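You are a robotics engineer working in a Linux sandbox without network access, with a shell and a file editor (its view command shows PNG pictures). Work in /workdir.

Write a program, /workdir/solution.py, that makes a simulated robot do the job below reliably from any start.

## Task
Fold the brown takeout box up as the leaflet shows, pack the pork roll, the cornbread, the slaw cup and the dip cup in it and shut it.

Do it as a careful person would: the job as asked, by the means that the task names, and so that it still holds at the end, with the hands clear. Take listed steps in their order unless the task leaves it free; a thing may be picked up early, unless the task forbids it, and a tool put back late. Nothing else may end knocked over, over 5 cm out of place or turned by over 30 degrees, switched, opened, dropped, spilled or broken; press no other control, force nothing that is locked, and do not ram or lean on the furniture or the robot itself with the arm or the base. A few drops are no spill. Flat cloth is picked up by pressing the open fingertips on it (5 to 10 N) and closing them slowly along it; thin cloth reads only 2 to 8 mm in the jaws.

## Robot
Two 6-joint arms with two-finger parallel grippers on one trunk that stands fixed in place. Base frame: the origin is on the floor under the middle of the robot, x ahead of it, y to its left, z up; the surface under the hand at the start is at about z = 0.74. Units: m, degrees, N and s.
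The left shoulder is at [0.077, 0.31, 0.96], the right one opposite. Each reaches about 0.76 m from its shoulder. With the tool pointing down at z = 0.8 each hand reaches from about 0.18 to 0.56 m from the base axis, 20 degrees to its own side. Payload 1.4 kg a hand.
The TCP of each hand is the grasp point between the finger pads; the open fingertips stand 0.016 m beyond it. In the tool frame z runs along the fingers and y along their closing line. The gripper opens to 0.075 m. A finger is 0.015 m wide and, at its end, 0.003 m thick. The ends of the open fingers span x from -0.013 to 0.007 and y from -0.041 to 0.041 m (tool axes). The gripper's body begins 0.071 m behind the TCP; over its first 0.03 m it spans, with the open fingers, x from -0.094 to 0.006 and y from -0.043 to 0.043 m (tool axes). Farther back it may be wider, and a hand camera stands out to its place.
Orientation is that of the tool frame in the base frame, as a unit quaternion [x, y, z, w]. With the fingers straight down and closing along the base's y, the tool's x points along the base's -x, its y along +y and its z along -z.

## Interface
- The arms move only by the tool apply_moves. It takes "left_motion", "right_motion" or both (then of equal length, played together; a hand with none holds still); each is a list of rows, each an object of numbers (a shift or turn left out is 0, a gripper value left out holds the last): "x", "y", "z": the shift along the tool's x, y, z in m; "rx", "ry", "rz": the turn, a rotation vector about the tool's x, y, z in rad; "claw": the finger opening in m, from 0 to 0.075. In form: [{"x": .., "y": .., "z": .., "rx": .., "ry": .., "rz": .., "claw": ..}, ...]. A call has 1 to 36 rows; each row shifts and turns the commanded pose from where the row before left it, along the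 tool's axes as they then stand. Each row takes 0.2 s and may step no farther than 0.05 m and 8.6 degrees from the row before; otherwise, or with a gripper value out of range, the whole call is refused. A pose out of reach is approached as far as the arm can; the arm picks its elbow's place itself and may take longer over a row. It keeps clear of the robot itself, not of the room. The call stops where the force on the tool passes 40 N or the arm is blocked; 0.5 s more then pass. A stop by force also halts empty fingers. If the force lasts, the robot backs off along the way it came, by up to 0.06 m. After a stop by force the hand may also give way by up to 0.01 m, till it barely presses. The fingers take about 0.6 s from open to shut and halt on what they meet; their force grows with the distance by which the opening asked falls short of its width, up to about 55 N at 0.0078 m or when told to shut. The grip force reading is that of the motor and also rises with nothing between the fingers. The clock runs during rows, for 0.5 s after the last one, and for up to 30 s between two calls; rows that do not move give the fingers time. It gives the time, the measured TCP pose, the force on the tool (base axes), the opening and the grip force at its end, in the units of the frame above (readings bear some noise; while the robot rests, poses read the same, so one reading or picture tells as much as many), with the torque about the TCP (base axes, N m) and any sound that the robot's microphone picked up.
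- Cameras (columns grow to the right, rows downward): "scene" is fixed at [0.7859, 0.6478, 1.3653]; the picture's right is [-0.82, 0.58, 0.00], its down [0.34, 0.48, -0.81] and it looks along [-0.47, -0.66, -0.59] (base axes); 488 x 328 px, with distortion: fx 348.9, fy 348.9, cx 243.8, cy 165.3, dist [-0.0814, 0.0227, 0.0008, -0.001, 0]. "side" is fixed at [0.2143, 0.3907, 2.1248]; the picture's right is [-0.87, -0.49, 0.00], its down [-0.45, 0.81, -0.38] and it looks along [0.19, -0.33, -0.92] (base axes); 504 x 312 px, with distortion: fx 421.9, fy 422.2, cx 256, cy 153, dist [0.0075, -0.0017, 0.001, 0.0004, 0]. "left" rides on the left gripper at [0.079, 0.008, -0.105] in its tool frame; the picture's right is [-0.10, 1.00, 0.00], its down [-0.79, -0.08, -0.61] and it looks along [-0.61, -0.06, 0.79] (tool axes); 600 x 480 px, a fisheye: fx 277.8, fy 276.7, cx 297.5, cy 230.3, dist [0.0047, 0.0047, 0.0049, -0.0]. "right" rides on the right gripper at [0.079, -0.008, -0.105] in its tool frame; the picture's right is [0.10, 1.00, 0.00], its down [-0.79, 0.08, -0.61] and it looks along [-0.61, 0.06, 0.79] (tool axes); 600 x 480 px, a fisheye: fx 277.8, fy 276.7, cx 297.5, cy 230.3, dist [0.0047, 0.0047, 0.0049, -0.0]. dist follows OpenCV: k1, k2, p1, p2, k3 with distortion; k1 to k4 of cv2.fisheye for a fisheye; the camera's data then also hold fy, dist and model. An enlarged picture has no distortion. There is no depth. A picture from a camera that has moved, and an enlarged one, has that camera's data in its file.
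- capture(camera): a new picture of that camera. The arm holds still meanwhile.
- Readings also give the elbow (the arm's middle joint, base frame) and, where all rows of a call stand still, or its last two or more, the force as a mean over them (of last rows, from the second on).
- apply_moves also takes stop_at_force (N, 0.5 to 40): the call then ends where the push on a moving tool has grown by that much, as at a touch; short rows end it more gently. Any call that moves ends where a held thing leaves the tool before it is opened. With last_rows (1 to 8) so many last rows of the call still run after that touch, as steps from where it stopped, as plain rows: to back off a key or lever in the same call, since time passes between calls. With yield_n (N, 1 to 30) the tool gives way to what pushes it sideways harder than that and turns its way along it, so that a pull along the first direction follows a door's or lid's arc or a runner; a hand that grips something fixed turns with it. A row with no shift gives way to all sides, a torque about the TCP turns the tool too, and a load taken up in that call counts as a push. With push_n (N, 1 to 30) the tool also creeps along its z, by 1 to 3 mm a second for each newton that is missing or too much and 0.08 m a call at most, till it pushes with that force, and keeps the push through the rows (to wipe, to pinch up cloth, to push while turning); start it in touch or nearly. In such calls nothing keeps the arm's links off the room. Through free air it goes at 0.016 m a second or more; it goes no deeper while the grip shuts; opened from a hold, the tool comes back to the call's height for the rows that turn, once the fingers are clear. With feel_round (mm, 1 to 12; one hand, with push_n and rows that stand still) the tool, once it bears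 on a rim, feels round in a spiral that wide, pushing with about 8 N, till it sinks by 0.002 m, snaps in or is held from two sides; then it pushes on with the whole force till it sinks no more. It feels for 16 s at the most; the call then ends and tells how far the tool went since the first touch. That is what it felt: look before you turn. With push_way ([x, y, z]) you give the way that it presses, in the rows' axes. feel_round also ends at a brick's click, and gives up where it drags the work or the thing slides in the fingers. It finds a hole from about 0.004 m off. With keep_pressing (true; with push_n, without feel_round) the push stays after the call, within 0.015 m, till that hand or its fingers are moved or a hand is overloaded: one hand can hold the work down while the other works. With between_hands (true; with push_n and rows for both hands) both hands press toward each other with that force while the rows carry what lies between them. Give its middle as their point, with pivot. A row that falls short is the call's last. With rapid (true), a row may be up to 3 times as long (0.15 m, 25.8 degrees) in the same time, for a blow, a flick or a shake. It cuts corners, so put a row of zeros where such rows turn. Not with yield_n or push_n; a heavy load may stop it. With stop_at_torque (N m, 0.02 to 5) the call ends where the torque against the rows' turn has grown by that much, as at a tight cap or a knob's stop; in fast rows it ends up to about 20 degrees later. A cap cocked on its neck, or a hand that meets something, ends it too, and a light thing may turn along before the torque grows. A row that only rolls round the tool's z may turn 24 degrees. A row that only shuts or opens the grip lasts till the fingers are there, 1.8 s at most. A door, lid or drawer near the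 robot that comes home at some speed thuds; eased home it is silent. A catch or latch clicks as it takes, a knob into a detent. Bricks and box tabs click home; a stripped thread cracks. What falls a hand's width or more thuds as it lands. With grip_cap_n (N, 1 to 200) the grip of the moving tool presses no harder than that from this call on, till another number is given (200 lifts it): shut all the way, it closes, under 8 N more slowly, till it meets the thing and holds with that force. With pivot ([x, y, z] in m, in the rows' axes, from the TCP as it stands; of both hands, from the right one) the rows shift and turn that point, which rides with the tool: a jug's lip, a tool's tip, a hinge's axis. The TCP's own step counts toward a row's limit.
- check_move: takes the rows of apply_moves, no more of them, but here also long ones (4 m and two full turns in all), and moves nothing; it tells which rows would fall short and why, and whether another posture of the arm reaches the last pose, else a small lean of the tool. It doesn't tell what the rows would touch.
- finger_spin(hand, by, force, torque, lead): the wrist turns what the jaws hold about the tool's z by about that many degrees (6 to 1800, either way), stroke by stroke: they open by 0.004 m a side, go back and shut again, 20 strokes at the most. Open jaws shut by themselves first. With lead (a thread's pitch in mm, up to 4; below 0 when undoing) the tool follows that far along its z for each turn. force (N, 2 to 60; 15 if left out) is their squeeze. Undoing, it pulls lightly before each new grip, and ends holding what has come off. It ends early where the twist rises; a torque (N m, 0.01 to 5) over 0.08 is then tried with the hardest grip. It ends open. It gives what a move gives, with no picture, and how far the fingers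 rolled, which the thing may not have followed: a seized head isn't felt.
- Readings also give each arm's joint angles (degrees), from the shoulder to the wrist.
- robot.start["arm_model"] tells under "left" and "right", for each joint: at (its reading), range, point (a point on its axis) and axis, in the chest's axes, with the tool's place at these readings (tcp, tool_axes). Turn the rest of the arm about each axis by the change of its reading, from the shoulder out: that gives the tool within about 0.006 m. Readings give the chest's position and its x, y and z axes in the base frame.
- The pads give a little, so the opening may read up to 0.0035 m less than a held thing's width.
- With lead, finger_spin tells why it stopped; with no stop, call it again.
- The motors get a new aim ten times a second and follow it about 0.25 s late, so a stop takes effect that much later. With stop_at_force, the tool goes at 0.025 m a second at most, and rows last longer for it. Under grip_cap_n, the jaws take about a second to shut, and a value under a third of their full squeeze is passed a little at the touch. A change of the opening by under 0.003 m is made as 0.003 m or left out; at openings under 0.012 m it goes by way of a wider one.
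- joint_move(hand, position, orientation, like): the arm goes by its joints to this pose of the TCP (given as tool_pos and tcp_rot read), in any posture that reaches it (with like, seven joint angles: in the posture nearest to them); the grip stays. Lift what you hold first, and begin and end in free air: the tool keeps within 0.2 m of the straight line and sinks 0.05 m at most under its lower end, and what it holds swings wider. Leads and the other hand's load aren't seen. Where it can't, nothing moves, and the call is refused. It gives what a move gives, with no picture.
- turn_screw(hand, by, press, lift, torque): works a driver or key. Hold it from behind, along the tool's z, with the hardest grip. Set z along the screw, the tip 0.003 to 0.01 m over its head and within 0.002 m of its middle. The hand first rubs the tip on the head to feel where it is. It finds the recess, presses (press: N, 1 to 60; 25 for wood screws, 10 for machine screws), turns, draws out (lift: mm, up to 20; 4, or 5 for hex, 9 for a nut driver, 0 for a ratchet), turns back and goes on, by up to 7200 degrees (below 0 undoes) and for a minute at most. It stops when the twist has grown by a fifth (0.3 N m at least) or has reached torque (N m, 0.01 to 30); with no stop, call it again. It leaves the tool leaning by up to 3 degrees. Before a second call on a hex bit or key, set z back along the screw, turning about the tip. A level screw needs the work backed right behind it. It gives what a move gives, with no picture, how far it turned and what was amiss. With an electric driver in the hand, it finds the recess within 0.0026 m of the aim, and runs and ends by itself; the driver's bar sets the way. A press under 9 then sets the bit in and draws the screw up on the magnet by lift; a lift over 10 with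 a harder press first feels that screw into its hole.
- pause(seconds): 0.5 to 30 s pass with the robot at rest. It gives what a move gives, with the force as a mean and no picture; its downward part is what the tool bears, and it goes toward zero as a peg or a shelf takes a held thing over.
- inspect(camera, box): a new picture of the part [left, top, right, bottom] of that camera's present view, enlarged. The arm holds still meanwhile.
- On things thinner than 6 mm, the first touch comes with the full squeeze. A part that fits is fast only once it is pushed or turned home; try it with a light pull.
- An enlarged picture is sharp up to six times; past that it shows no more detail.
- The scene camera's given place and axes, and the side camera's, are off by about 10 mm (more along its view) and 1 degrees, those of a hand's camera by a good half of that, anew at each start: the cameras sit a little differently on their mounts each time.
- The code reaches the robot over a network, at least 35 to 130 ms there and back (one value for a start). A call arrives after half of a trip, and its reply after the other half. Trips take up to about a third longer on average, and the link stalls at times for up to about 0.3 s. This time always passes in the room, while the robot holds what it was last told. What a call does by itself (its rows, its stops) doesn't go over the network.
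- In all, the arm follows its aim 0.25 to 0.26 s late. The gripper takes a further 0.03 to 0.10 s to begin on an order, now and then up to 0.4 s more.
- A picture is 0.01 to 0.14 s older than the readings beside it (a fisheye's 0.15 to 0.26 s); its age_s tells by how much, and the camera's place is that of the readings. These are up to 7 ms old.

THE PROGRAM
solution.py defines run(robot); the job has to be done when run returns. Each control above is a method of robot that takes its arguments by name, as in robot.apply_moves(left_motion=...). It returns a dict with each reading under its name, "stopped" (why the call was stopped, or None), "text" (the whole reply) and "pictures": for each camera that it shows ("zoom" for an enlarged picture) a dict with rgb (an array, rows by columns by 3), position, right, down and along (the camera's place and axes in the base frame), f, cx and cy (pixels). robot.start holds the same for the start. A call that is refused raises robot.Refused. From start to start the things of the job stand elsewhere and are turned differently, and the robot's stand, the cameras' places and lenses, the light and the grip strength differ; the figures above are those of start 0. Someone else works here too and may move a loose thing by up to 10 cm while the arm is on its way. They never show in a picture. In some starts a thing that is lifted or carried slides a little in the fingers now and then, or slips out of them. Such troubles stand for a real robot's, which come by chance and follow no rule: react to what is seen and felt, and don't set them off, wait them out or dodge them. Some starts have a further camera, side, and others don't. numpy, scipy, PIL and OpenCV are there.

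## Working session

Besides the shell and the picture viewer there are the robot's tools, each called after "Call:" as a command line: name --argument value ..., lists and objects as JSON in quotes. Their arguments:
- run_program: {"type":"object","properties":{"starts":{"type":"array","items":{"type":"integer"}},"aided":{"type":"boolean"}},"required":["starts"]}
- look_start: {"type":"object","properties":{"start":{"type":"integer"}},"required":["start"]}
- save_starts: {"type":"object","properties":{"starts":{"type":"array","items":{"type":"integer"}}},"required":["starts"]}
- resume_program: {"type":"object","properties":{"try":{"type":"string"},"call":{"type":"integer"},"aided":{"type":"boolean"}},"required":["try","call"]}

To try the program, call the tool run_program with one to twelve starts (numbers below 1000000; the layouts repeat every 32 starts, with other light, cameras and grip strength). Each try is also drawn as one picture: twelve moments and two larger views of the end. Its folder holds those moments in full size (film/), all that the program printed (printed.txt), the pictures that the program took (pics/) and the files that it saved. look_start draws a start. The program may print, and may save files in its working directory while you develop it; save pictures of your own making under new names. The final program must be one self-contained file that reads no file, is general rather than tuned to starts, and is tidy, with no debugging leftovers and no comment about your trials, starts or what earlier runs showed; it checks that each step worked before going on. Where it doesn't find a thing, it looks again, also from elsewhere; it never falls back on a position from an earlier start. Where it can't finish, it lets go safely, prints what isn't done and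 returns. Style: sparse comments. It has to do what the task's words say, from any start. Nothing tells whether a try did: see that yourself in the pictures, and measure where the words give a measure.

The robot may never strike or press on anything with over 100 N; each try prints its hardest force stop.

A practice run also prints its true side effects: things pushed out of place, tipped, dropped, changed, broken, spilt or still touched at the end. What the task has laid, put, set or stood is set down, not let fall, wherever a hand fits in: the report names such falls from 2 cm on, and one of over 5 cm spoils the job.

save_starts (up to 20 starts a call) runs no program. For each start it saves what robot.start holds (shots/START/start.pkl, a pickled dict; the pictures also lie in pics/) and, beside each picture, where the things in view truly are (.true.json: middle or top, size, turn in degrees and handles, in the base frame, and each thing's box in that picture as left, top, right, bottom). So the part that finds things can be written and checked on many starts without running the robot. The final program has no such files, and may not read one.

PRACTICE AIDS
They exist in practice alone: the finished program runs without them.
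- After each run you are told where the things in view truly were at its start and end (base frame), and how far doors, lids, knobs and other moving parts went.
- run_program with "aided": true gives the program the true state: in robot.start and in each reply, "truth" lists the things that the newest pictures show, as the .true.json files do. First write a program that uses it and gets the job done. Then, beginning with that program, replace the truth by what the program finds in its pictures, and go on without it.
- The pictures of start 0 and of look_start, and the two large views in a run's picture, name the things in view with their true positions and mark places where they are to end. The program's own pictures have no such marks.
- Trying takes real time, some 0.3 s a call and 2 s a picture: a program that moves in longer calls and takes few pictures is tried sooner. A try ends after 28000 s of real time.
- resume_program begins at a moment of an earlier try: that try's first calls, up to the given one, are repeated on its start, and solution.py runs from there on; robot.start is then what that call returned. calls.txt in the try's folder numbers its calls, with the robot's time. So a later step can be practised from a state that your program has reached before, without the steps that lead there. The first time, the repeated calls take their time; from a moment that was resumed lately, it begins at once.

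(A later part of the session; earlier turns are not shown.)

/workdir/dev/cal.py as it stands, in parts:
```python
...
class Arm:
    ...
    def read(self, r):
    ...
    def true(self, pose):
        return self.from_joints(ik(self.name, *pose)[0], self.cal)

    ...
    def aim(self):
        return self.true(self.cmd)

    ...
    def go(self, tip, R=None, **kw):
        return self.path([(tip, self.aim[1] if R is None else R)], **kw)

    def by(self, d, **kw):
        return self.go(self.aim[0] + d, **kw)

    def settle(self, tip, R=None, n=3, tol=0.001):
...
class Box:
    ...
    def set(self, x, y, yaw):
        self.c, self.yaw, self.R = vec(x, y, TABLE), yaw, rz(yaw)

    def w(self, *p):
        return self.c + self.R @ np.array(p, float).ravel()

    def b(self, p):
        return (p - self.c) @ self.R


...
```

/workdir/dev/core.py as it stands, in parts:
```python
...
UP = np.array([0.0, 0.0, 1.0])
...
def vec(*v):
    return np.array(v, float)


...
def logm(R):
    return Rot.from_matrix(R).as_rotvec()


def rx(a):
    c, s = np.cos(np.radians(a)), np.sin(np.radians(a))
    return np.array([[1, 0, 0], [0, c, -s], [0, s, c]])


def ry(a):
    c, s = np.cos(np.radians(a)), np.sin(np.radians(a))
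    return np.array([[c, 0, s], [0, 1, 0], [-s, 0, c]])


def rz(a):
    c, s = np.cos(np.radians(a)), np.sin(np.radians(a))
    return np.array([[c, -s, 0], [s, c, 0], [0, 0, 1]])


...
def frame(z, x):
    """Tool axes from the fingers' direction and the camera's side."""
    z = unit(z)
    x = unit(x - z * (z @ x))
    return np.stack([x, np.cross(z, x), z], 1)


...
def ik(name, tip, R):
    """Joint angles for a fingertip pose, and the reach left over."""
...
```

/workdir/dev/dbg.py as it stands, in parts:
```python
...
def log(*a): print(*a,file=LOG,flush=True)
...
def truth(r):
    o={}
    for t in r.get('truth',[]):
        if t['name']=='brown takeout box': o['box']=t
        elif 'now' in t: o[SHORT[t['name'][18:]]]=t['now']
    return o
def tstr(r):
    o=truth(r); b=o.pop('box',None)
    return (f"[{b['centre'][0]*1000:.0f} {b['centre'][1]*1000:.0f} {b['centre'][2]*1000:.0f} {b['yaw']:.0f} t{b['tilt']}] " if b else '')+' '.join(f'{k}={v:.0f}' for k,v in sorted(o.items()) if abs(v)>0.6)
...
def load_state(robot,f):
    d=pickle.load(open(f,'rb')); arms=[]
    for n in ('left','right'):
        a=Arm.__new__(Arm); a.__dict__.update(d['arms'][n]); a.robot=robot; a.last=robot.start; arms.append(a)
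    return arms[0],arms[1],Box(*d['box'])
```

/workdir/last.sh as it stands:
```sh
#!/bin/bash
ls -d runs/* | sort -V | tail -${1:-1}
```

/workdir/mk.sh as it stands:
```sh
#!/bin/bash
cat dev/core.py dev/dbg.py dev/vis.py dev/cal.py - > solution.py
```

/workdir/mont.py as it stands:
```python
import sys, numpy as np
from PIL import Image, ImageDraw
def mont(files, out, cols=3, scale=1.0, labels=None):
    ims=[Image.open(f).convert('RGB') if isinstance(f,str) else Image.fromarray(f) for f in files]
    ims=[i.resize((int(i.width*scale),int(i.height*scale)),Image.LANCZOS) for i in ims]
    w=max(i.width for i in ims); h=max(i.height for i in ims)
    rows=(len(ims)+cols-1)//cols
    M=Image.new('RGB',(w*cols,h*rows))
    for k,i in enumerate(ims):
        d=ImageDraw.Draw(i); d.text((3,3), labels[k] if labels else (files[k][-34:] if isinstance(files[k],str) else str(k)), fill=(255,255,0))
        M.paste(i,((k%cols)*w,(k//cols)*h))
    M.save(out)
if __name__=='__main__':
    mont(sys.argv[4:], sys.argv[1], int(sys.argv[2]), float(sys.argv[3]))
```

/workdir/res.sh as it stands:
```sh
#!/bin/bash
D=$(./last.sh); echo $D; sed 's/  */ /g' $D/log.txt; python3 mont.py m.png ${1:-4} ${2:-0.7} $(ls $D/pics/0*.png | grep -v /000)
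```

View /workdir/start0/pics/000_scene.png

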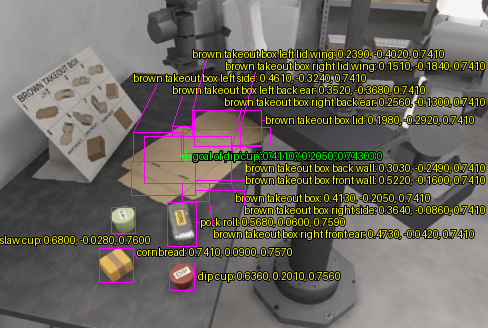

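View /workdir/blank.png

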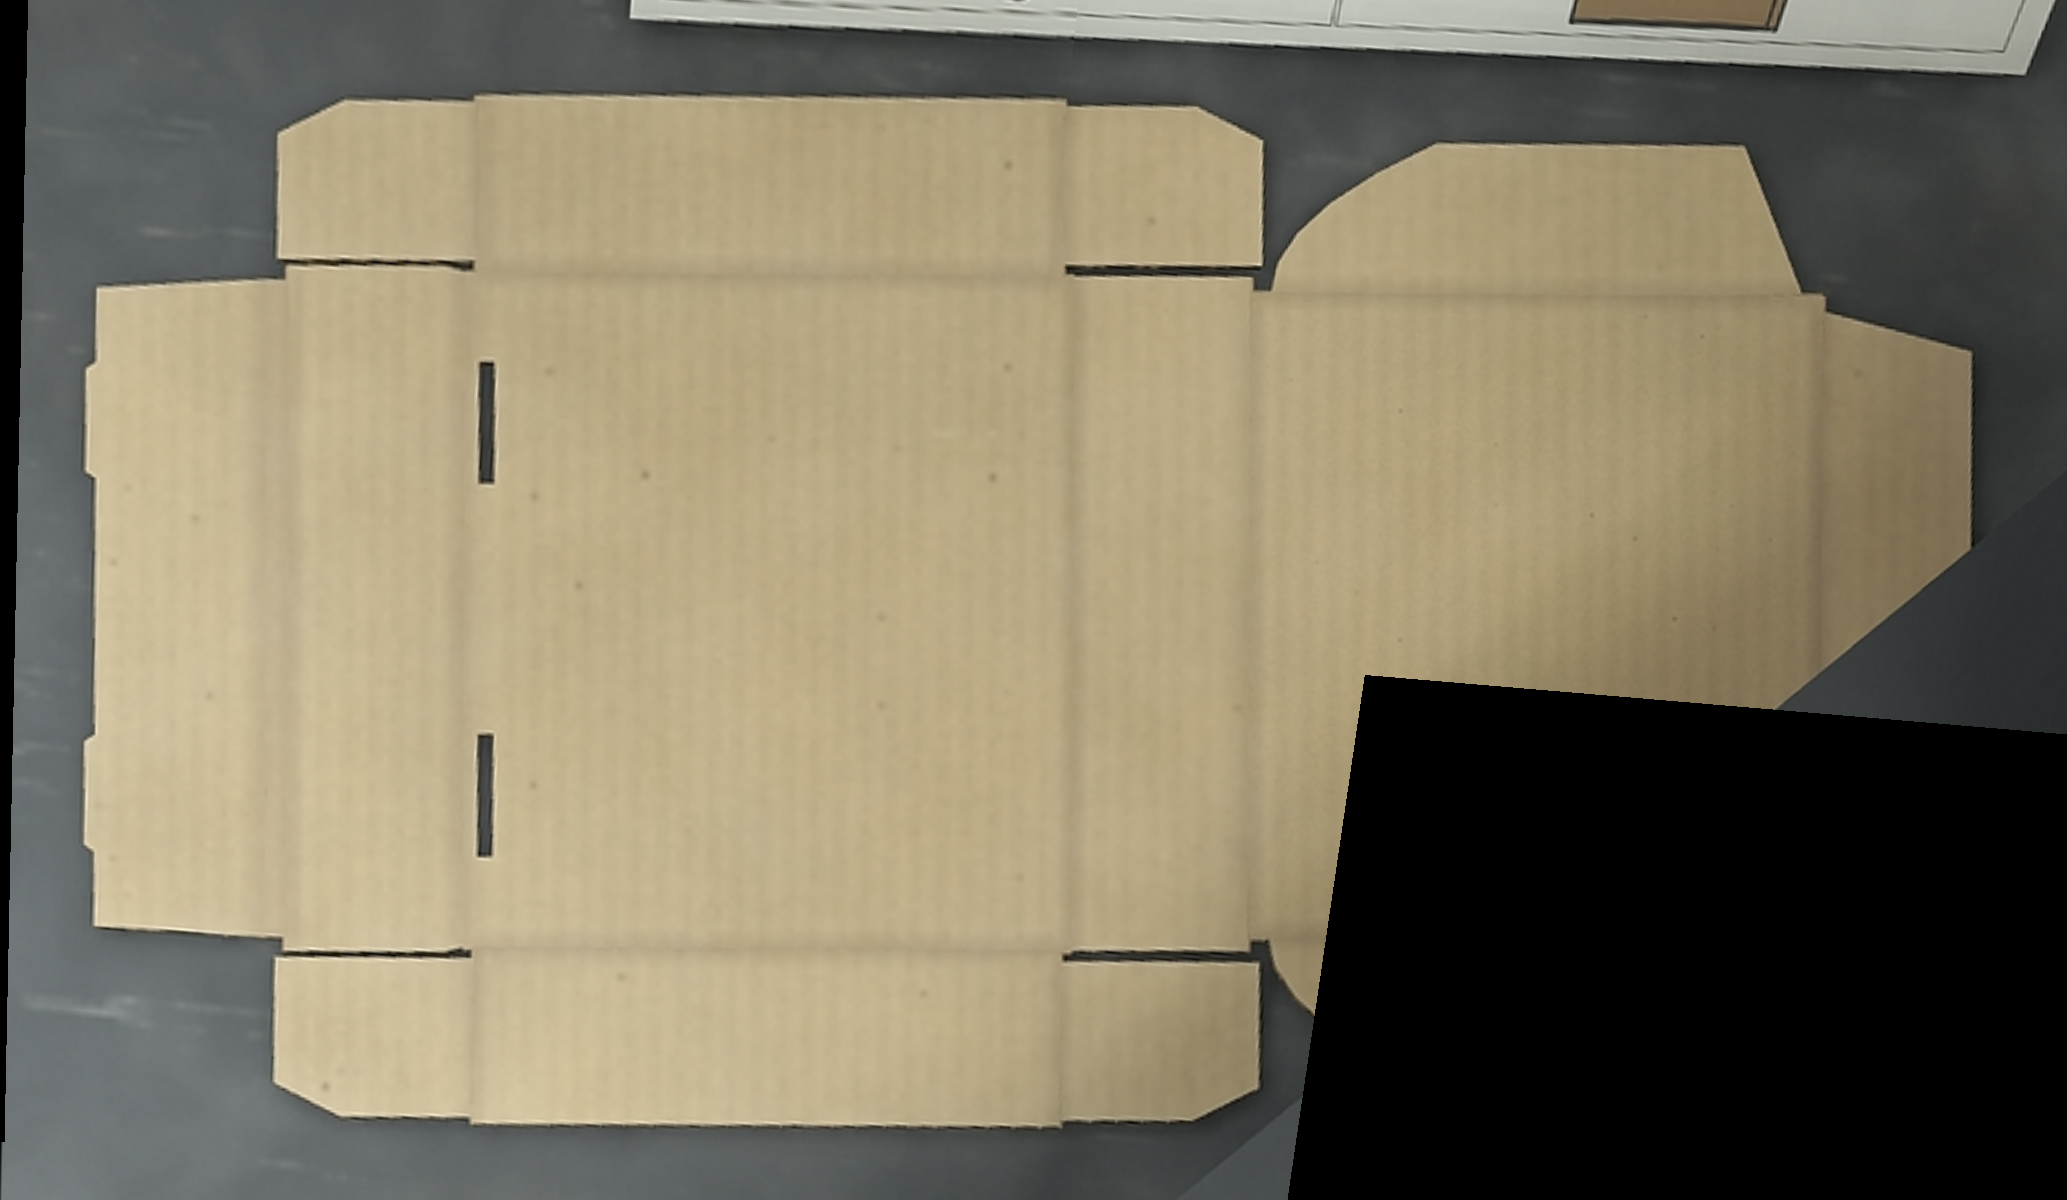

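```bash
cd /workdir && ls runs/*/pics | head -80; cat runs/013_start9/log.txt | sed 's/  */ /g'; cat runs/013_start9/printed.txt
```

```text
runs/003_start0/pics:
000_left.json
000_left.png
000_right.json
000_right.png
000_scene.json
000_scene.png
000_side.json
000_side.png
001_zoom.json
001_zoom.png
002_zoom.json
002_zoom.png
003_zoom.json
003_zoom.png
004_zoom.json
004_zoom.png
005_zoom.json
005_zoom.png

runs/004_start9/pics:
000_left.json
000_left.png
000_right.json
000_right.png
000_scene.json
000_scene.png
000_side.json
000_side.png
002_right.json
002_right.png

runs/005_start9/pics:
000_left.json
000_left.png
000_right.json
000_right.png
000_scene.json
000_scene.png
000_side.json
000_side.png
001_zoom.json
001_zoom.png
002_zoom.json
002_zoom.png
003_zoom.json
003_zoom.png
004_zoom.json
004_zoom.png
005_zoom.json
005_zoom.png
006_zoom.json
006_zoom.png
007_zoom.json
007_zoom.png
008_zoom.json
008_zoom.png

runs/006_start9/pics:
000_left.json
000_left.png
000_right.json
000_right.png
000_scene.json
000_scene.png
000_side.json
000_side.png
045_zoom.json
045_zoom.png
046_right.json
046_right.png

runs/007_start9/pics:
000_left.json
000_left.png
000_right.json
000_right.png
000_scene.json
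000_scene.png
000_side.json
above tip [126.4 31.5 11.4] lag [ 4.6 0. -3.8] rot [ 0.4 -0.9 0.8] F [5.1 6.3 1.2] w 0.072 0.1 [449 86 741 -177 t0] 
down tip [127.3 32.1 6.6] lag [ 3.8 -0.4 -5.1] rot [ 0.2 -0.6 0.8] F [2.4 2.5 2.3] w 0.072 0.0 [449 86 741 -177 t0] 
down tip [126.1 30.5 2. ] lag [ 5.1 1.4 -6.6] rot [ 0.6 -0.9 0.8] F [0.9 0.6 0.7] w 0.072 0.0 [449 86 741 -177 t0] 
down tip [126.3 30.2 1. ] lag [ 5.1 1.9 -11.8] rot [ 0.6 -0.9 0.8] F [0.4 1.1 5. ] w 0.072 0.0 [449 86 741 -177 t0] 
down tip [126.3 30.3 0.7] lag [ 5.2 2. -17.6] rot [ 0.6 -1. 0.8] F [1.1 1. 5.9] w 0.072 0.1 [449 86 741 -177 t0] 
down tip [126.3 30.1 0.3] lag [ 5.4 2.3 -23.4] rot [ 0.7 -1. 0.8] F [-0.1 -0.5 9.3] w 0.072 0.0 [449 86 741 -177 t0] 
close tip [125.9 30.2 0.3] lag [ 5.9 2.5 -23.5] rot [ 0.6 -1.1 0.8] F [2. 3.2 8. ] w 0.068 0.7 [448 86 741 -177 t0] 
close tip [125.8 29.9 0.3] lag [ 6.1 3. -23.7] rot [ 0.6 -1.3 0.7] F [2.1 2.8 9.3] w 0.0643 0.7 [447 86 741 -177 t0] 
close tip [126.1 29.8 0.3] lag [ 6. 3.3 -23.8] rot [ 0.6 -1.4 0.6] F [2.2 2.8 8.3] w 0.0605 0.9 [448 86 741 -177 t0] 
roll4 tip [125. 31.3 1.5] lag [ 6.8 1.3 -22.2] rot [-0.6 -2.8 0.7] F [4.1 5. 7.8] w 0.0605 1.4 [448 86 741 -177 t0] rs=2
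roll8 tip [125.5 30.7 3.9] lag [ 6.2 2. -22.1] rot [-0. -2.4 0.5] F [3.9 3.3 7.4] w 0.0573 0.0 [448 86 741 -177 t0] rs=1
roll12 tip [125.7 30.8 6.1] lag [ 5.6 1.8 -21.8] rot [-0.2 -1.9 0.4] F [4.1 4.4 6.5] w 0.0573 0.2 [449 86 741 -177 t0] rs=1
roll16 tip [125. 30.6 8.1] lag [ 5.8 2. -21.3] rot [-0.1 -2. 0.3] F [5.7 7.1 6.9] w 0.0542 0.1 [448 86 741 -177 t0] rs=1
roll20 tip [125.1 30.9 10.4] lag [ 5. 1.7 -21.2] rot [-0.2 -1.9 0.3] F [6.3 7.1 7.3] w 0.0542 0.1 [448 86 741 -177 t0] rs=1
roll24 tip [123.4 30.5 12. ] lag [ 6.3 2.5 -20.4] rot [ 0.5 -2.6 0.6] F [-2.8 -3.7 7.2] w 0.051 0.0 [447 86 741 -177 t0] rs=1
NOTE right right hand out of reach, approached as far as the arm can: row 1 (row 1: joint 4 at its end (1 is at the shoulder); short by 0.01 m and 4.0 degrees)
roll28 tip [123.4 30.5 12. ] lag [0. 0. 0.] rot [0. 0. 0.] F [-2.2 -2.6 6.8] w 0.051 0.0 [447 86 741 -177 t0] rs=1
NOTE right right hand out of reach, approached as far as the arm can: row 1 (row 1: joint 4 at its end (1 is at the shoulder); short by 0.007 m and 3.0 degrees)
roll32 tip [123.6 31.3 11.5] lag [0. 0. 0.] rot [0. 0. 0.] F [-5.3 -6.5 9.7] w 0.0477 0.0 [446 86 741 -177 t0] rs=1
NOTE right right hand out of reach, approached as far as the arm can: row 1 (row 1: joint 4 at its end (1 is at the shoulder); short by 0.009 m and 4.0 degrees)
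roll36 tip [124.8 32.2 12. ] lag [0. 0. 0.] rot [0. 0. 0.] F [-5.4 -5.8 9.6] w 0.0479 0.0 [446 86 741 -177 t0] rs=1
NOTE right right hand out of reach, approached as far as the arm can: row 1 (row 1: joint 4 at its end (1 is at the shoulder); short by 0.006 m and 3.0 degrees)
roll40 tip [129.7 36.4 12.2] lag [0. 0. 0.] rot [0. 0. 0.] F [-4.1 -4.2 11.4] w 0.0447 0.1 [440 83 741 -176 t0] rs=1
```

```bash
cd /workdir && python3 mont.py m.png 4 0.6 runs/005_start9/pics/00[1-8]_zoom.png; python3 mont.py m2.png 3 0.8 runs/013_start9/pics/0*.png; ls runs/013_start9/pics
```

```text
052_scene.json
052_scene.png
059_right.json
059_right.png
066_right.json
066_right.png
071_right.json
071_right.png
078_right.json
078_right.png
085_right.json
085_right.png
086_zoom.json
086_zoom.png
```

View /workdir/m.png

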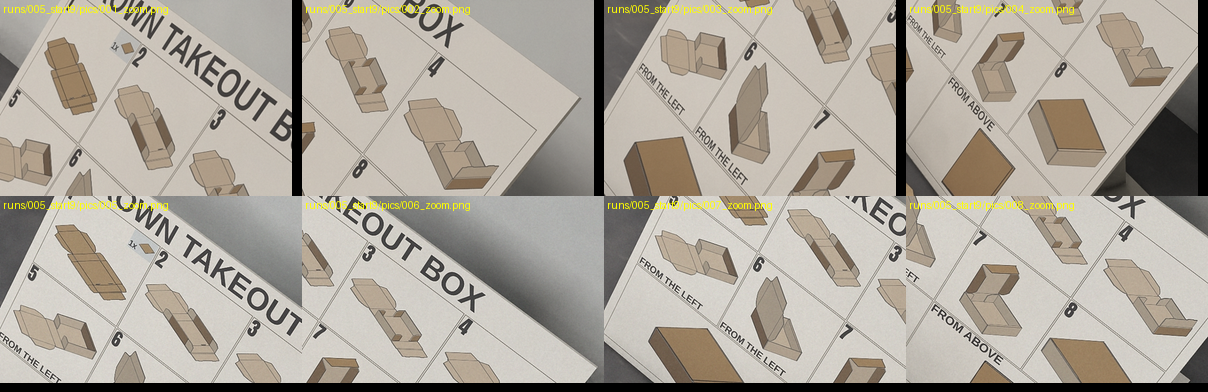

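View /workdir/m2.png

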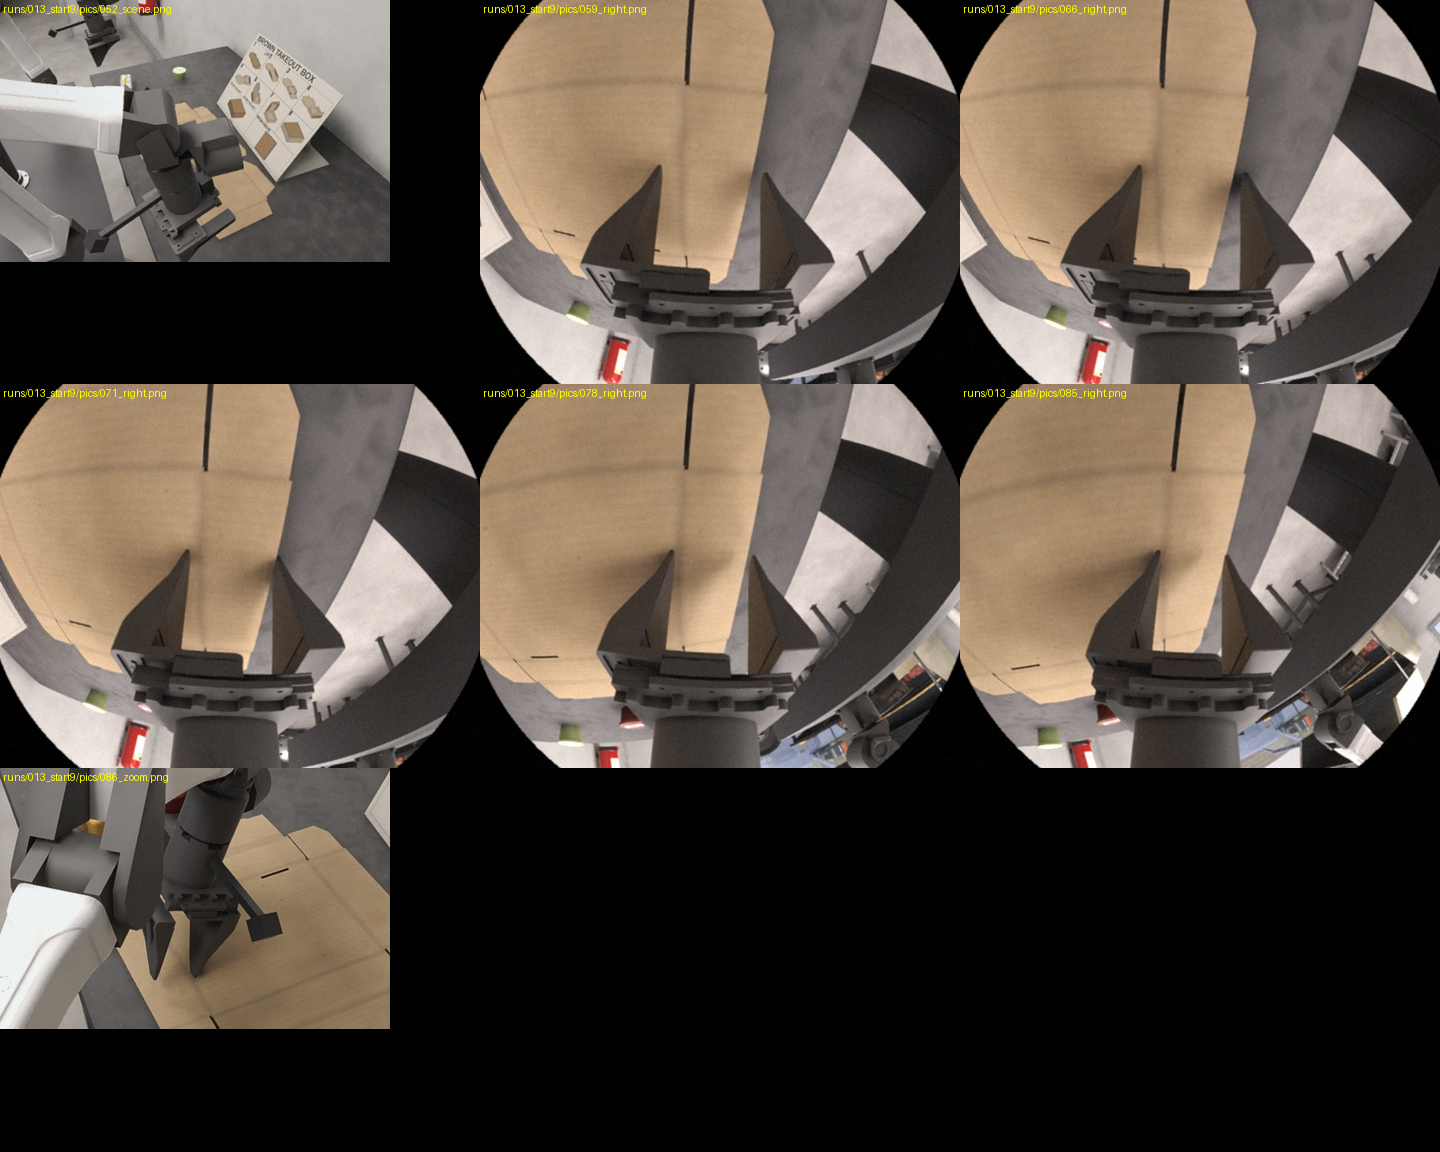

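```bash
cd /workdir && cat >> dev/dbg.py <<'E'
def show(tag,a,B):
    log(tag,'tip',B.b(a.pos)*1000,'lag',(a.aim[0]-a.pos)@B.R*1000,'rot',np.degrees(logm(a.aim[1]@a.true(a.raw)[1].T))@B.R,'F',a.force@B.R,'w',a.width,a.last.get(a.name+'_finger_force'),tstr(a.last))
E
cat > t.py <<'E'
exec(open('dev/core.py').read())
np.set_printoptions(suppress=True,linewidth=200,precision=1)
c=vec(.449,.086,.74); BR=rz(-177)
for name in ('left','right'):
  for s in (1,-1):
    for cam in (1,-1):
      for pitch in (-40,-20,0,20,40):
        out=[]
        for phi in (0,20,40):
            R=BR@ry(-phi*s)@rx(pitch)@frame(-UP,vec(0,cam,0))
            tip=c+BR@(vec(.088*s,0,0)+ry(-phi*s)@vec(.035*s,0,0))
            q,m=ik(name,tip,R); out.append(f'{q[3:]} {m*1000:.0f}')
        print(name,s,cam,pitch,*out)
E
python3 t.py
```

```text
left 1 1 -40 [  75.7   23.7 -148.4] 89 [  95.    15.4 -133.8] 41 [ 127.     9.7 -120.3] -11
left 1 1 -20 [  49.6   14.  -136.8] 156 [  72.8    3.9 -125.9] 92 [ 101.3   -2.9 -115.1] 26
left 1 1 0 [  26.7    0.  -126.7] 217 [  54.   -10.1 -119.2] 142 [  82.8  -16.7 -110.9] 68
left 1 1 20 [   5.9  -17.7 -118.5] 263 [  36.8  -26.1 -113.9] 187 [  66.8  -31.7 -107.7] 111
left 1 1 40 [ -13.6  -37.7 -113. ] 284 [  19.5  -43.6 -110.6] 221 [  50.8  -47.9 -106. ] 154
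left 1 -1 -40 [85.5 20.7 26.8] 30 [113.7  10.5  40.6] -1 [123.1   2.8  54.6] -38
left 1 -1 -20 [57.7 11.9 35.2] 92 [80.6 -0.4 46.1] 43 [116.8  -9.3  58. ] -11
left 1 -1 0 [34.7  0.  42.4] 157 [ 60.6 -13.   50.6] 92 [ 92.8 -22.4  60.6] 24
left 1 -1 20 [ 13.8 -15.2  48.2] 218 [ 42.6 -27.6  53.9] 143 [ 74.5 -36.4  62.3] 65
left 1 -1 40 [ -7.1 -33.5  52.2] 269 [ 24.4 -43.9  55.5] 191 [ 57.  -51.4  62.4] 111
left -1 1 -40 [ 101.9   32.9 -129.6] -86 [  91.3   42.4 -138. ] -23 [  58.1   54.  -146.1] 35
left -1 1 -20 [  89.7   17.8 -118.4] -38 [  51.2   27.2 -122.3] 40 [  15.2   38.5 -123.5] 114
left -1 1 0 [  79.6    0.  -110.7] 0 [  28.4    7.8 -112.2] 83 [  -8.2   16.8 -111.1] 160
left -1 1 20 [  53.4  -19.3 -105.4] 26 [  14.5  -13.8 -105.7] 104 [ -21.1   -7.7 -104.1] 173
left -1 1 40 [  41.5  -39.4 -102.2] 38 [   6.3  -35.9 -101.9] 101 [ -26.5  -32.4 -100.1] 155
left -1 -1 -40 [99.5 30.6 44.8] -130 [89.5 41.4 36.5] -86 [79.1 53.8 28.9] -45
left -1 -1 -20 [88.6 16.5 54.3] -83 [74.4 27.8 50. ] -19 [33.7 40.8 48.6] 41
left -1 -1 0 [80.   0.  60.9] -38 [40.2 10.6 59. ] 39 [ 3.6 22.5 60.3] 110
left -1 -1 20 [ 68.7 -18.3  65.5] 1 [20.3 -9.5 65.1] 84 [-15.4   0.2  67.6] 158
left -1 -1 40 [ 44.6 -38.   68.5] 31 [  6.5 -31.5  69. ] 110 [-27.9 -24.7  72. ] 179
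right 1 1 -40 [ -2.   27.2 -37.8] 172 [ 24.3  41.6 -37.3] 110 [ 56.6  54.  -41.5] 41
right 1 1 -20 [ 27.3  12.6 -37.9] 107 [ 56.5  28.  -41.8] 43 [ 96.6  40.5 -49.8] -26
right 1 1 0 [ 58.7   0.  -34.9] 35 [ 93.3  15.1 -42.3] -21 [107.5  27.  -52.6] -82
right 1 1 20 [ 94.2 -10.2 -29.8] -35 [104.4   3.4 -40.4] -79 [116.3  14.  -52.8] -127
right 1 1 40 [107.9 -18.1 -23. ] -100 [115.3  -7.  -36.8] -127 [124.4   1.8 -51.3] -160
right 1 -1 -40 [-13.9  31.  134.3] 210 [ 13.1  42.9 134.8] 159 [ 43.4  53.5 130.6] 99
right 1 -1 -20 [ 14.8  14.6 134.2] 167 [ 43.3  27.8 130.2] 103 [ 77.2  38.2 122.6] 34
right 1 -1 0 [ 43.    0.  138.3] 105 [ 71.8  13.4 130.7] 41 [110.1  23.3 120.9] -26
right 1 -1 20 [ 75.5 -11.8 145.1] 34 [107.7   0.4 134. ] -21 [119.3   9.3 121.9] -80
right 1 -1 40 [112.4 -20.2 154. ] -38 [119.5 -10.7 139.2] -80 [128.   -3.6 124.8] -126
right -1 1 -40 [ 56.5  34.6 -55.3] -39 [ 19.1  24.7 -57.9] 31 [-15.3  14.8 -63.6] 92
right -1 1 -20 [ 68.8  16.7 -55.4] -84 [ 52.2   4.8 -55.9] -10 [  5.   -7.6 -59.9] 56
right -1 1 0 [ 79.4   0.  -52.4] -136 [ 64.3 -13.  -50.5] -67 [ 46.3 -27.2 -52.3] -3
right -1 1 20 [ 90.4 -14.9 -46.8] -190 [ 78.  -28.  -41.7] -134 [ 63.9 -42.7 -39.3] -81
right -1 1 40 [103.1 -27.5 -38.3] -244 [ 95.  -39.3 -28.5] -205 [ 88.  -52.6 -18.6] -171
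right -1 -1 -40 [ 54.7  36.6 117.7] -16 [ 13.2  29.  115.4] 40 [-18.3  21.8 110.6] 88
right -1 -1 -20 [ 68.   17.9 117.6] -44 [ 31.1   8.4 117.1] 27 [ -6.2  -1.5 113.7] 90
right -1 -1 0 [ 79.7   0.  121.1] -86 [ 63.2 -11.2 122.8] -10 [ 14.9 -23.4 121.1] 59
right -1 -1 20 [ 91.7 -16.1 127.6] -137 [ 78.3 -27.9 132.7] -67 [ 62.5 -41.6 135.1] -2
right -1 -1 40 [105.7 -29.4 137.7] -194 [ 97.3 -40.3 148. ] -139 [ 89.6 -53.  158.8] -91
```

```bash
cd /workdir && ./mk.sh <<'E'
def run(robot):
    L,R,B=load_state(robot,'/workdir/runs/012_start9/cal.pkl')
    a=R; y=0.03; pitch=-28
    def ori(phi): return B.R@ry(-phi)@rx(pitch)@frame(-UP,vec(0,1,0))
    def at(A,phi,w): return B.w(A+ry(-phi)@vec(w/2+0.0015,0,0))
    A=vec(0.088,y,0.003); w=0.072
    a.go(at(A+[0,0,0.06],-2.5,w),ori(-2.5),claw=w); a.go(at(A+[0,0,0.012],-2.5,w)); a.settle(at(A+[0,0,0.012],-2.5,w),ori(-2.5)); show('above',a,B)
    a.by([0,0,-0.032],step=0.004); show('down',a,B)
    robot.capture(camera='right')
    p0,R0=a.aim; piv=p0+B.R@ry(2.5)@vec(-w/2,0,0)
    a.by([0,0,0],claw=0,hold=8,grip_cap_n=6); show('close',a,B)
    robot.capture(camera='right')
    for phi in range(3,46,3):
        Q=B.R@ry(-phi)@B.R.T
        a.go(piv+Q@(p0-piv)*a.width/w,Q@R0); show(f'roll{phi}',a,B)
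        if phi%15==0: robot.capture(camera='right')
        if a.short or a.width<0.02: break
    robot.inspect(camera='scene',box=[140,110,260,220])
    a.by([0,0,0],claw=0.075,hold=2); show('open',a,B)
    a.by([0,0,0.08]); show('up',a,B)
    r=robot.pause(seconds=5); log(tstr(r))
    robot.inspect(camera='scene',box=[140,110,260,220])
E
```

```text
(no output)
```

Call:
resume_program --try "012_start9" --call 41 --aided true

```text
start 9: the program ran to its end; ended at 106 s after 18 calls; force stops 0; side effects: none; picture: runs/014_start9/film.png
truly, at the start (base frame, m): brown takeout box middle [0.449, 0.086, 0.741], turned -177.0 degrees; pork roll middle [0.354, 0.489, 0.759], turned -103.0 degrees; brown takeout box inside top [0.449, 0.084, 0.743], turned -177.0 degrees; cornbread middle [0.329, 0.351, 0.757], turned -164.0 degrees; slaw cup middle [0.585, 0.473, 0.76], turned -68.0 degrees; dip cup middle [0.425, 0.362, 0.756], turned 15.0 degrees; brown takeout box right back ear middle [0.328, -0.038, 0.741], turned to 0.0 degrees (shut 90.0, open 0.0); brown takeout box right side middle [0.321, 0.079, 0.741], turned to 0.0 degrees (shut 90.0, open 0.0); brown takeout box right lid wing middle [0.344, -0.155, 0.741], turned to 0.0 degrees (shut 90.0, open 0.0); brown takeout box back wall middle [0.455, -0.032, 0.741], turned to -0.0 degrees (shut 90.0, open 0.0); brown takeout box right front ear middle [0.315, 0.196, 0.741], turned to -0.0 degrees (shut 90.0, open 0.0); brown takeout box lid middle [0.462, -0.145, 0.741], turned to 0.0 degrees (shut 90.0, open 0.0); brown takeout box inner wall middle [0.44, 0.263, 0.741], turned to -0.0 degrees (shut 90.0, open 0.0); brown takeout box wall top middle [0.441, 0.234, 0.741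], turned to -0.0 degrees (shut 90.0, open 0.0); brown takeout box front wall middle [0.443, 0.204, 0.741], turned to -0.0 degrees (shut 90.0, open 0.0); brown takeout box left back ear middle [0.583, -0.025, 0.741], turned to 0.0 degrees (shut 90.0, open 0.0)
truly, at the end (base frame, m): brown takeout box middle [0.466, 0.1, 0.741], turned -178.0 degrees; pork roll middle [0.354, 0.489, 0.759], turned -103.0 degrees; brown takeout box inside top [0.466, 0.098, 0.743], turned -178.0 degrees; cornbread middle [0.329, 0.351, 0.757], turned -164.0 degrees; slaw cup middle [0.585, 0.473, 0.76], turned -68.0 degrees; dip cup middle [0.425, 0.362, 0.756], turned 15.0 degrees; brown takeout box right side middle [0.338, 0.095, 0.742], turned to 1.0 degrees (shut 90.0, open 0.0); brown takeout box right back ear middle [0.342, -0.022, 0.742], turned to 0.1 degrees (shut 90.0, open 0.0); brown takeout box back wall middle [0.47, -0.018, 0.742], turned to 0.0 degrees (shut 90.0, open 0.0); brown takeout box right front ear middle [0.334, 0.213, 0.742], turned to -0.0 degrees (shut 90.0, open 0.0); brown takeout box right lid wing middle [0.356, -0.139, 0.742], turned to 0.0 degrees (shut 90.0, open 0.0); brown takeout box front wall middle [0.462, 0.218, 0.742], turned to 0.2 degrees (shut 90.0, open 0.0); brown takeout box lid middle [0.474, -0.131, 0.742], turned to -0.0 degrees (shut 90.0, open 0.0); brown takeout box wall top middle [0.46, 0.248, 0.742], turned to 0.0 degrees (shut 90.0, open 0.0); brown takeout box left side middle [0.594, 0.104, 0.742], turned to 0.0 degrees (shut 90.0, open 0.0); brown takeout box inner wall middle [0.459, 0.277, 0.742], turned to 0.0 degrees (shut 90.0, open 0.0)
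truly, parts that move: brown takeout box right back ear turns from 90 (shut) to 0 (open) degrees: 0 at the start, 0 to 0.1 on the way, 0.1 at the end; brown takeout box right side turns from 90 (shut) to 0 (open) degrees: 0 at the start, 0 to 1 on the way, 1 at the end; brown takeout box right lid wing turns from 90 (shut) to 0 (open) degrees: 0 at the start, 0 to 0 on the way, 0 at the end; brown takeout box back wall turns from 90 (shut) to 0 (open) degrees: -0 at the start, -0 to 0.1 on the way, 0 at the end; brown takeout box right front ear turns from 90 (shut) to 0 (open) degrees: -0 at the start, -0 to -0 on the way, -0 at the end; brown takeout box lid turns from 90 (shut) to 0 (open) degrees: 0 at the start, -0.1 to 0 on the way, -0 at the end; brown takeout box inner wall turns from 90 (shut) to 0 (open) degrees: -0 at the start, -0 to -0 on the way, 0 at the end; brown takeout box wall top turns from 90 (shut) to 0 (open) degrees: -0 at the start, -0 to -0 on the way, 0 at the end
```

```bash
cd /workdir && ./res.sh 4 0.6
```

```text
runs/014_start9
above tip [126.8 30.2 11.9] lag [ 2.6 -0.7 -1.2] rot [ 0.3 -0.4 0.8] F [0.5 0.8 0. ] w 0.072 0.1 [449 86 741 -177 t0] 
down tip [125.9 28.5 1.7] lag [ 3.7 1.2 -23.2] rot [ 0.6 -0.3 0.8] F [ 2.5 5.3 14.4] w 0.072 0.0 [449 86 741 -177 t0] 
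close tip [124.4 27.7 1.5] lag [ 5.4 2.2 -23.1] rot [ 0.8 -0.5 0.7] F [ 5.3 6.8 14.1] w 0.0638 3.9 [447 87 741 -177 t0] 
roll3 tip [116.3 21. 2.2] lag [ 9.4 8.9 -22. ] rot [ 1.5 -2.2 0.5] F [4.5 3.7 9.4] w 0.0601 3.9 [456 94 741 -177 t0] rs=1
roll6 tip [113. 18.2 3.9] lag [ 10.8 11.7 -22.1] rot [ 2.4 -2.3 0.3] F [1.3 0.2 4.9] w 0.0462 0.0 [457 96 741 -178 t0] rs=1
roll9 tip [105.8 16.8 4. ] lag [ 11. 13.1 -21.4] rot [ 2.7 -2.1 0. ] F [1.3 2. 7.4] w 0.0211 0.0 [454 97 741 -177 t0] rs=1
roll12 tip [98.5 17.4 3.1] lag [ 5.7 12.5 -21.4] rot [ 2.8 -0.8 0.3] F [5.9 2.9 7.8] w 0.0 0.1 [450 98 741 -177 t0] rs=1
open tip [116.9 14.6 11.9] lag [-12.5 15.5 -30.4] rot [ 3.8 3.7 -0.4] F [ 4.2 2.2 10.9] w 0.0742 0.1 [464 102 741 -178 t0] rs=1
up tip [108.7 28.2 54. ] lag [-4.1 2. 7.4] rot [0.1 1.4 0. ] F [ 0.4 -0.9 -1.6] w 0.0748 0.0 [466 100 741 -178 t0] rs=1
[466 100 741 -178 t0] rs=1
```

View /workdir/m.png

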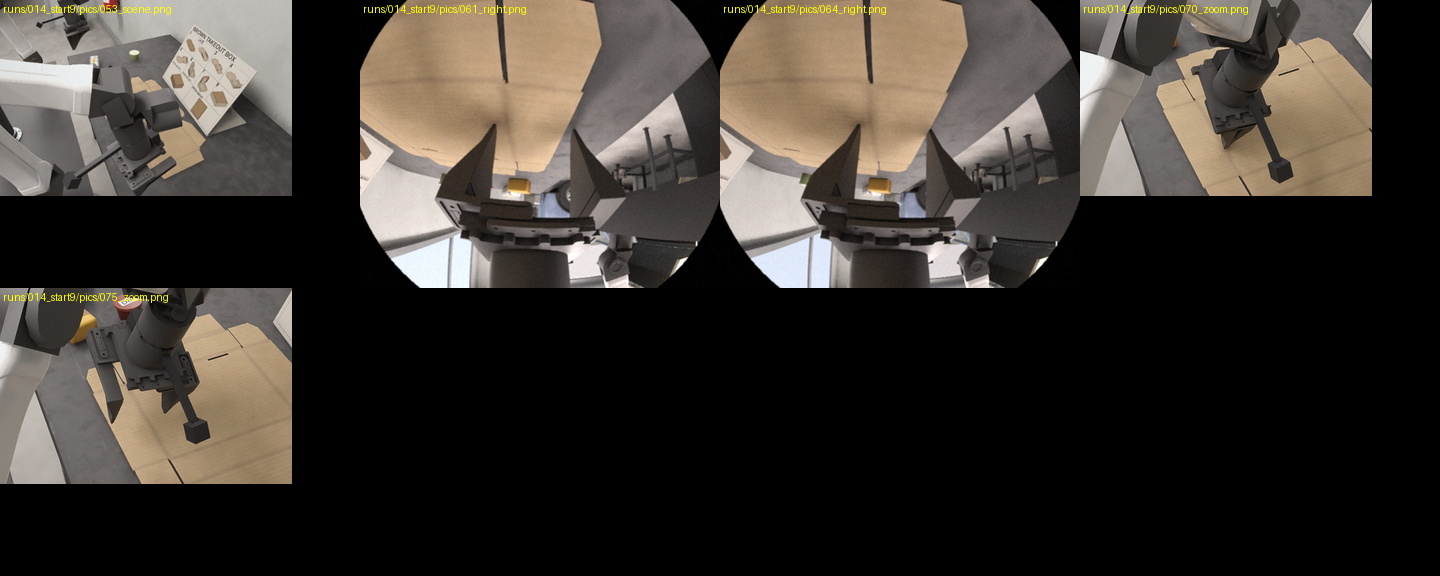

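```bash
cd /workdir && ./mk.sh <<'E'
def run(robot):
    L,R,B=load_state(robot,'/workdir/runs/012_start9/cal.pkl')
    a=R
    for y,pitch,press,cap in ((0.03,0,0.045,2.5),(0.03,-10,0.045,7)):
        log('TRIAL',y,pitch,press,cap)
        def ori(phi): return B.R@ry(-phi)@rx(pitch)@frame(-UP,vec(0,1,0))
        def at(A,phi,w): return B.w(A+ry(-phi)@vec(w/2+0.0015,0,0))
        A=vec(0.083,y,0.003); w=0.075
        a.go(at(A+[0,0,0.06],-2.5,w),ori(-2.5),claw=w); a.go(at(A+[0,0,0.012],-2.5,w)); a.settle(at(A+[0,0,0.012],-2.5,w),ori(-2.5)); show('above',a,B)
        a.by([0,0,-0.01-press],step=0.004); show('down',a,B)
        p0,R0=a.aim; piv=p0+B.R@ry(2.5)@vec(-w/2,0,0)
        a.by([0,0,0],claw=0,hold=8,grip_cap_n=cap); show('close',a,B)
        robot.inspect(camera='right',box=[210,160,390,270])
        for i,phi in enumerate([1.5,3,4.5,6,8,10,13,16]):
            Q=B.R@ry(-phi)@B.R.T
            a.go(piv+Q@(p0-piv),Q@R0); show(f'roll{phi}',a,B)
            if i in (1,3,5): robot.inspect(camera='right',box=[210,160,390,270])
            if a.short or a.width<0.04: break
        a.by([0,0,press+0.03],step=0.01); a.by([0,0,0.02],claw=0.075,hold=2); show('up',a,B)
        t=truth(a.last)['box']; B.set(*t['centre'][:2],t['yaw'])
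E
```

```text
(no output)
```

Call:
resume_program --try "012_start9" --call 41 --aided true

```text
start 9: the program ran to its end; ended at 130 s after 40 calls; force stops 0; side effects: none; picture: runs/015_start9/film.png
truly, at the start (base frame, m): brown takeout box middle [0.449, 0.086, 0.741], turned -177.0 degrees; pork roll middle [0.354, 0.489, 0.759], turned -103.0 degrees; brown takeout box inside top [0.449, 0.084, 0.743], turned -177.0 degrees; cornbread middle [0.329, 0.351, 0.757], turned -164.0 degrees; slaw cup middle [0.585, 0.473, 0.76], turned -68.0 degrees; dip cup middle [0.425, 0.362, 0.756], turned 15.0 degrees; brown takeout box right back ear middle [0.328, -0.038, 0.741], turned to 0.0 degrees (shut 90.0, open 0.0); brown takeout box right side middle [0.321, 0.079, 0.741], turned to 0.0 degrees (shut 90.0, open 0.0); brown takeout box right lid wing middle [0.344, -0.155, 0.741], turned to 0.0 degrees (shut 90.0, open 0.0); brown takeout box back wall middle [0.455, -0.032, 0.741], turned to -0.0 degrees (shut 90.0, open 0.0); brown takeout box right front ear middle [0.315, 0.196, 0.741], turned to -0.0 degrees (shut 90.0, open 0.0); brown takeout box lid middle [0.462, -0.145, 0.741], turned to 0.0 degrees (shut 90.0, open 0.0); brown takeout box inner wall middle [0.44, 0.263, 0.741], turned to -0.0 degrees (shut 90.0, open 0.0); brown takeout box wall top middle [0.441, 0.234, 0.741], turned to -0.0 degrees (shut 90.0, open 0.0); brown takeout box front wall middle [0.443, 0.204, 0.741], turned to -0.0 degrees (shut 90.0, open 0.0); brown takeout box left back ear middle [0.583, -0.025, 0.741], turned to 0.0 degrees (shut 90.0, open 0.0)
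truly, at the end (base frame, m): brown takeout box middle [0.435, 0.088, 0.741], turned -176.0 degrees; pork roll middle [0.354, 0.489, 0.759], turned -103.0 degrees; brown takeout box inside top [0.435, 0.086, 0.743], turned -176.0 degrees; cornbread middle [0.329, 0.351, 0.757], turned -164.0 degrees; slaw cup middle [0.585, 0.473, 0.76], turned -68.0 degrees; dip cup middle [0.425, 0.362, 0.756], turned 15.0 degrees; brown takeout box right side middle [0.307, 0.08, 0.742], turned to 1.6 degrees (shut 90.0, open 0.0); brown takeout box right back ear middle [0.315, -0.037, 0.742], turned to 0.1 degrees (shut 90.0, open 0.0); brown takeout box back wall middle [0.443, -0.03, 0.742], turned to 0.0 degrees (shut 90.0, open 0.0); brown takeout box right front ear middle [0.3, 0.197, 0.742], turned to 0.0 degrees (shut 90.0, open 0.0); brown takeout box front wall middle [0.428, 0.206, 0.742], turned to 0.1 degrees (shut 90.0, open 0.0); brown takeout box right lid wing middle [0.333, -0.154, 0.742], turned to 0.0 degrees (shut 90.0, open 0.0); brown takeout box wall top middle [0.426, 0.236, 0.742], turned to -0.0 degrees (shut 90.0, open 0.0); brown takeout box lid middle [0.45, -0.143, 0.742], turned to -0.0 degrees (shut 90.0, open 0.0); brown takeout box inner wall middle [0.424, 0.265, 0.742], turned to -0.0 degrees (shut 90.0, open 0.0); brown takeout box left side middle [0.563, 0.096, 0.742], turned to 0.0 degrees (shut 90.0, open 0.0)
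truly, parts that move: brown takeout box right back ear turns from 90 (shut) to 0 (open) degrees: 0 at the start, 0 to 0.1 on the way, 0.1 at the end; brown takeout box right side turns from 90 (shut) to 0 (open) degrees: 0 at the start, 0 to 16.8 on the way, 1.6 at the end; brown takeout box right lid wing turns from 90 (shut) to 0 (open) degrees: 0 at the start, 0 to 0 on the way, 0 at the end; brown takeout box back wall turns from 90 (shut) to 0 (open) degrees: -0 at the start, -0 to 0.1 on the way, 0 at the end; brown takeout box right front ear turns from 90 (shut) to 0 (open) degrees: -0 at the start, -0 to -0 on the way, 0 at the end; brown takeout box lid turns from 90 (shut) to 0 (open) degrees: 0 at the start, -0.1 to 0 on the way, -0 at the end; brown takeout box inner wall turns from 90 (shut) to 0 (open) degrees: -0 at the start, -0 to -0 on the way, -0 at the end; brown takeout box wall top turns from 90 (shut) to 0 (open) degrees: -0 at the start, -0 to -0 on the way, -0 at the end
```

```bash
cd /workdir && ./res.sh 4 0.6
```

```text
runs/015_start9
TRIAL 0.03 0 0.045 2.5
above tip [122.1 31. 11.2] lag [ 3.7 -0.9 -0.2] rot [-0.1 -0.7 0.6] F [-1.9 -1.3 -0.2] w 0.075 0.1 [449 86 741 -177 t0] 
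down tip [120.1 28.8 -0.6] lag [ 5.8 1.4 -43.6] rot [ 0.4 -1. 0.6] F [ 3.5 5.7 15.4] w 0.075 0.1 [449 86 741 -177 t0] 
close tip [122.2 28.6 -1.1] lag [ 3.8 1.8 -43.2] rot [-0.1 -0.5 0.5] F [ 3.6 4.2 17.1] w 0.0692 2.2 [449 86 741 -177 t0] 
roll1.5 tip [120.7 29.4 -0.9] lag [ 5.3 1. -42.4] rot [-0.5 -1.6 0.6] F [ 5.5 4.4 15.2] w 0.0666 4.8 [448 86 741 -177 t0] 
roll3 tip [120.8 29.6 -0.6] lag [ 5.3 0.8 -41.7] rot [-1.4 -2.5 0.6] F [ 6.3 4.5 14.3] w 0.0666 5.6 [448 86 741 -177 t0] rs=1
roll4.5 tip [120.6 29.7 -0.1] lag [ 5.4 0.7 -41.3] rot [-1.5 -3.1 0.6] F [ 5.2 3.7 13.9] w 0.0666 4.8 [448 86 741 -177 t0] rs=2
roll6 tip [120.6 29.7 0.7] lag [ 5.3 0.8 -41.1] rot [-1.5 -3.2 0.6] F [ 5.7 3.4 14. ] w 0.0666 4.4 [448 86 741 -177 t0] rs=4
roll8 tip [120.6 29.8 2.1] lag [ 5.3 0.7 -41.2] rot [-1.2 -3. 0.6] F [ 5.4 3.2 13.8] w 0.0665 3.6 [448 86 741 -177 t0] rs=7
roll10 tip [120.6 30. 3.7] lag [ 5.1 0.4 -41.5] rot [-1.4 -2.8 0.4] F [ 7.3 4.6 13.8] w 0.0664 3.9 [449 86 741 -177 t0] rs=9
roll13 tip [114.6 28.6 4.5] lag [ 10.8 1.8 -40.3] rot [-0.7 -3.1 0.5] F [-2. -3.5 12.7] w 0.049 0.1 [446 87 741 -177 t0] 
roll16 tip [111.2 26.7 4. ] lag [ 13.7 3.7 -37.9] rot [-0.2 -3.8 0.3] F [-0.7 1.6 11.7] w 0.033 0.1 [443 88 741 -177 t0] 
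up tip [125.1 33.7 51.2] lag [ 0. -3.2 9.7] rot [-1. 0.1 0.4] F [-2.3 -1.4 -1.9] w 0.075 0.0 [439 88 742 -176 t0] 
TRIAL 0.03 -10 0.045 7
above tip [121.7 30.4 13.1] lag [ 3.8 3.7 -6.5] rot [ 1.1 -0.5 -0.2] F [-0.5 0.4 1.1] w 0.075 0.0 [439 88 742 -176 t0] 
down tip [122. 29.7 -0.8] lag [ 3.6 4.6 -47.7] rot [ 0.9 -0.3 -0.1] F [ 3.5 5.7 21.3] w 0.075 0.1 [439 88 742 -176 t0] 
close tip [122.7 30.4 -1.2] lag [ 3.1 4.2 -47.5] rot [ 0.1 -0.1 -0. ] F [ 4.3 5.1 21.3] w 0.0685 5.5 [436 88 741 -176 t0] 
roll1.5 tip [122. 30.7 -1. ] lag [ 3.8 3.9 -46.8] rot [-0.3 -1.3 0.1] F [ 4.4 1.8 19.5] w 0.0683 5.5 [436 88 741 -176 t0] 
roll3 tip [122. 30.9 -0.8] lag [ 3.9 3.6 -45.9] rot [-0.8 -2.4 0.1] F [ 5.6 4.5 18.4] w 0.0683 4.9 [436 88 741 -176 t0] 
roll4.5 tip [121.5 31.3 -0.6] lag [ 4.3 3.3 -45.1] rot [-1.6 -2.9 0.2] F [ 8.2 4.1 18.7] w 0.0683 4.9 [436 88 741 -176 t0] rs=2
roll6 tip [121.5 31.2 0.4] lag [ 4.3 3.3 -45.2] rot [-1.6 -3.2 0.1] F [ 6.6 3.9 18.5] w 0.0682 4.8 [436 88 741 -176 t0] rs=3
roll8 tip [122.3 30.9 2.2] lag [ 3.4 3.7 -45.6] rot [-1.6 -2.7 0.1] F [ 7. 3.6 17.6] w 0.0659 9.2 [437 88 741 -176 t0] rs=6
roll10 tip [122.1 31. 3.2] lag [ 3.5 3.6 -45.4] rot [-1.1 -2.6 0.1] F [ 6.4 3.2 18.2] w 0.0658 8.5 [437 88 741 -176 t0] rs=9
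roll13 tip [121.8 31.1 5.2] lag [ 3.4 3.5 -45.4] rot [-1.4 -2.5 -0. ] F [ 6.9 4.1 17.3] w 0.0655 7.6 [437 88 741 -176 t0] rs=13
roll16 tip [121.5 30.7 7.3] lag [ 3.3 3.8 -45.6] rot [-0.9 -2.1 0.2] F [ 7.9 5.4 16.5] w 0.0652 6.4 [437 88 741 -176 t0] rs=17
up tip [127.3 37.2 47.1] lag [-2.3 -2.4 9.4] rot [-1.3 0.3 0.2] F [ 3.2 1.3 -0.8] w 0.075 0.0 [435 88 741 -176 t0] rs=2
```

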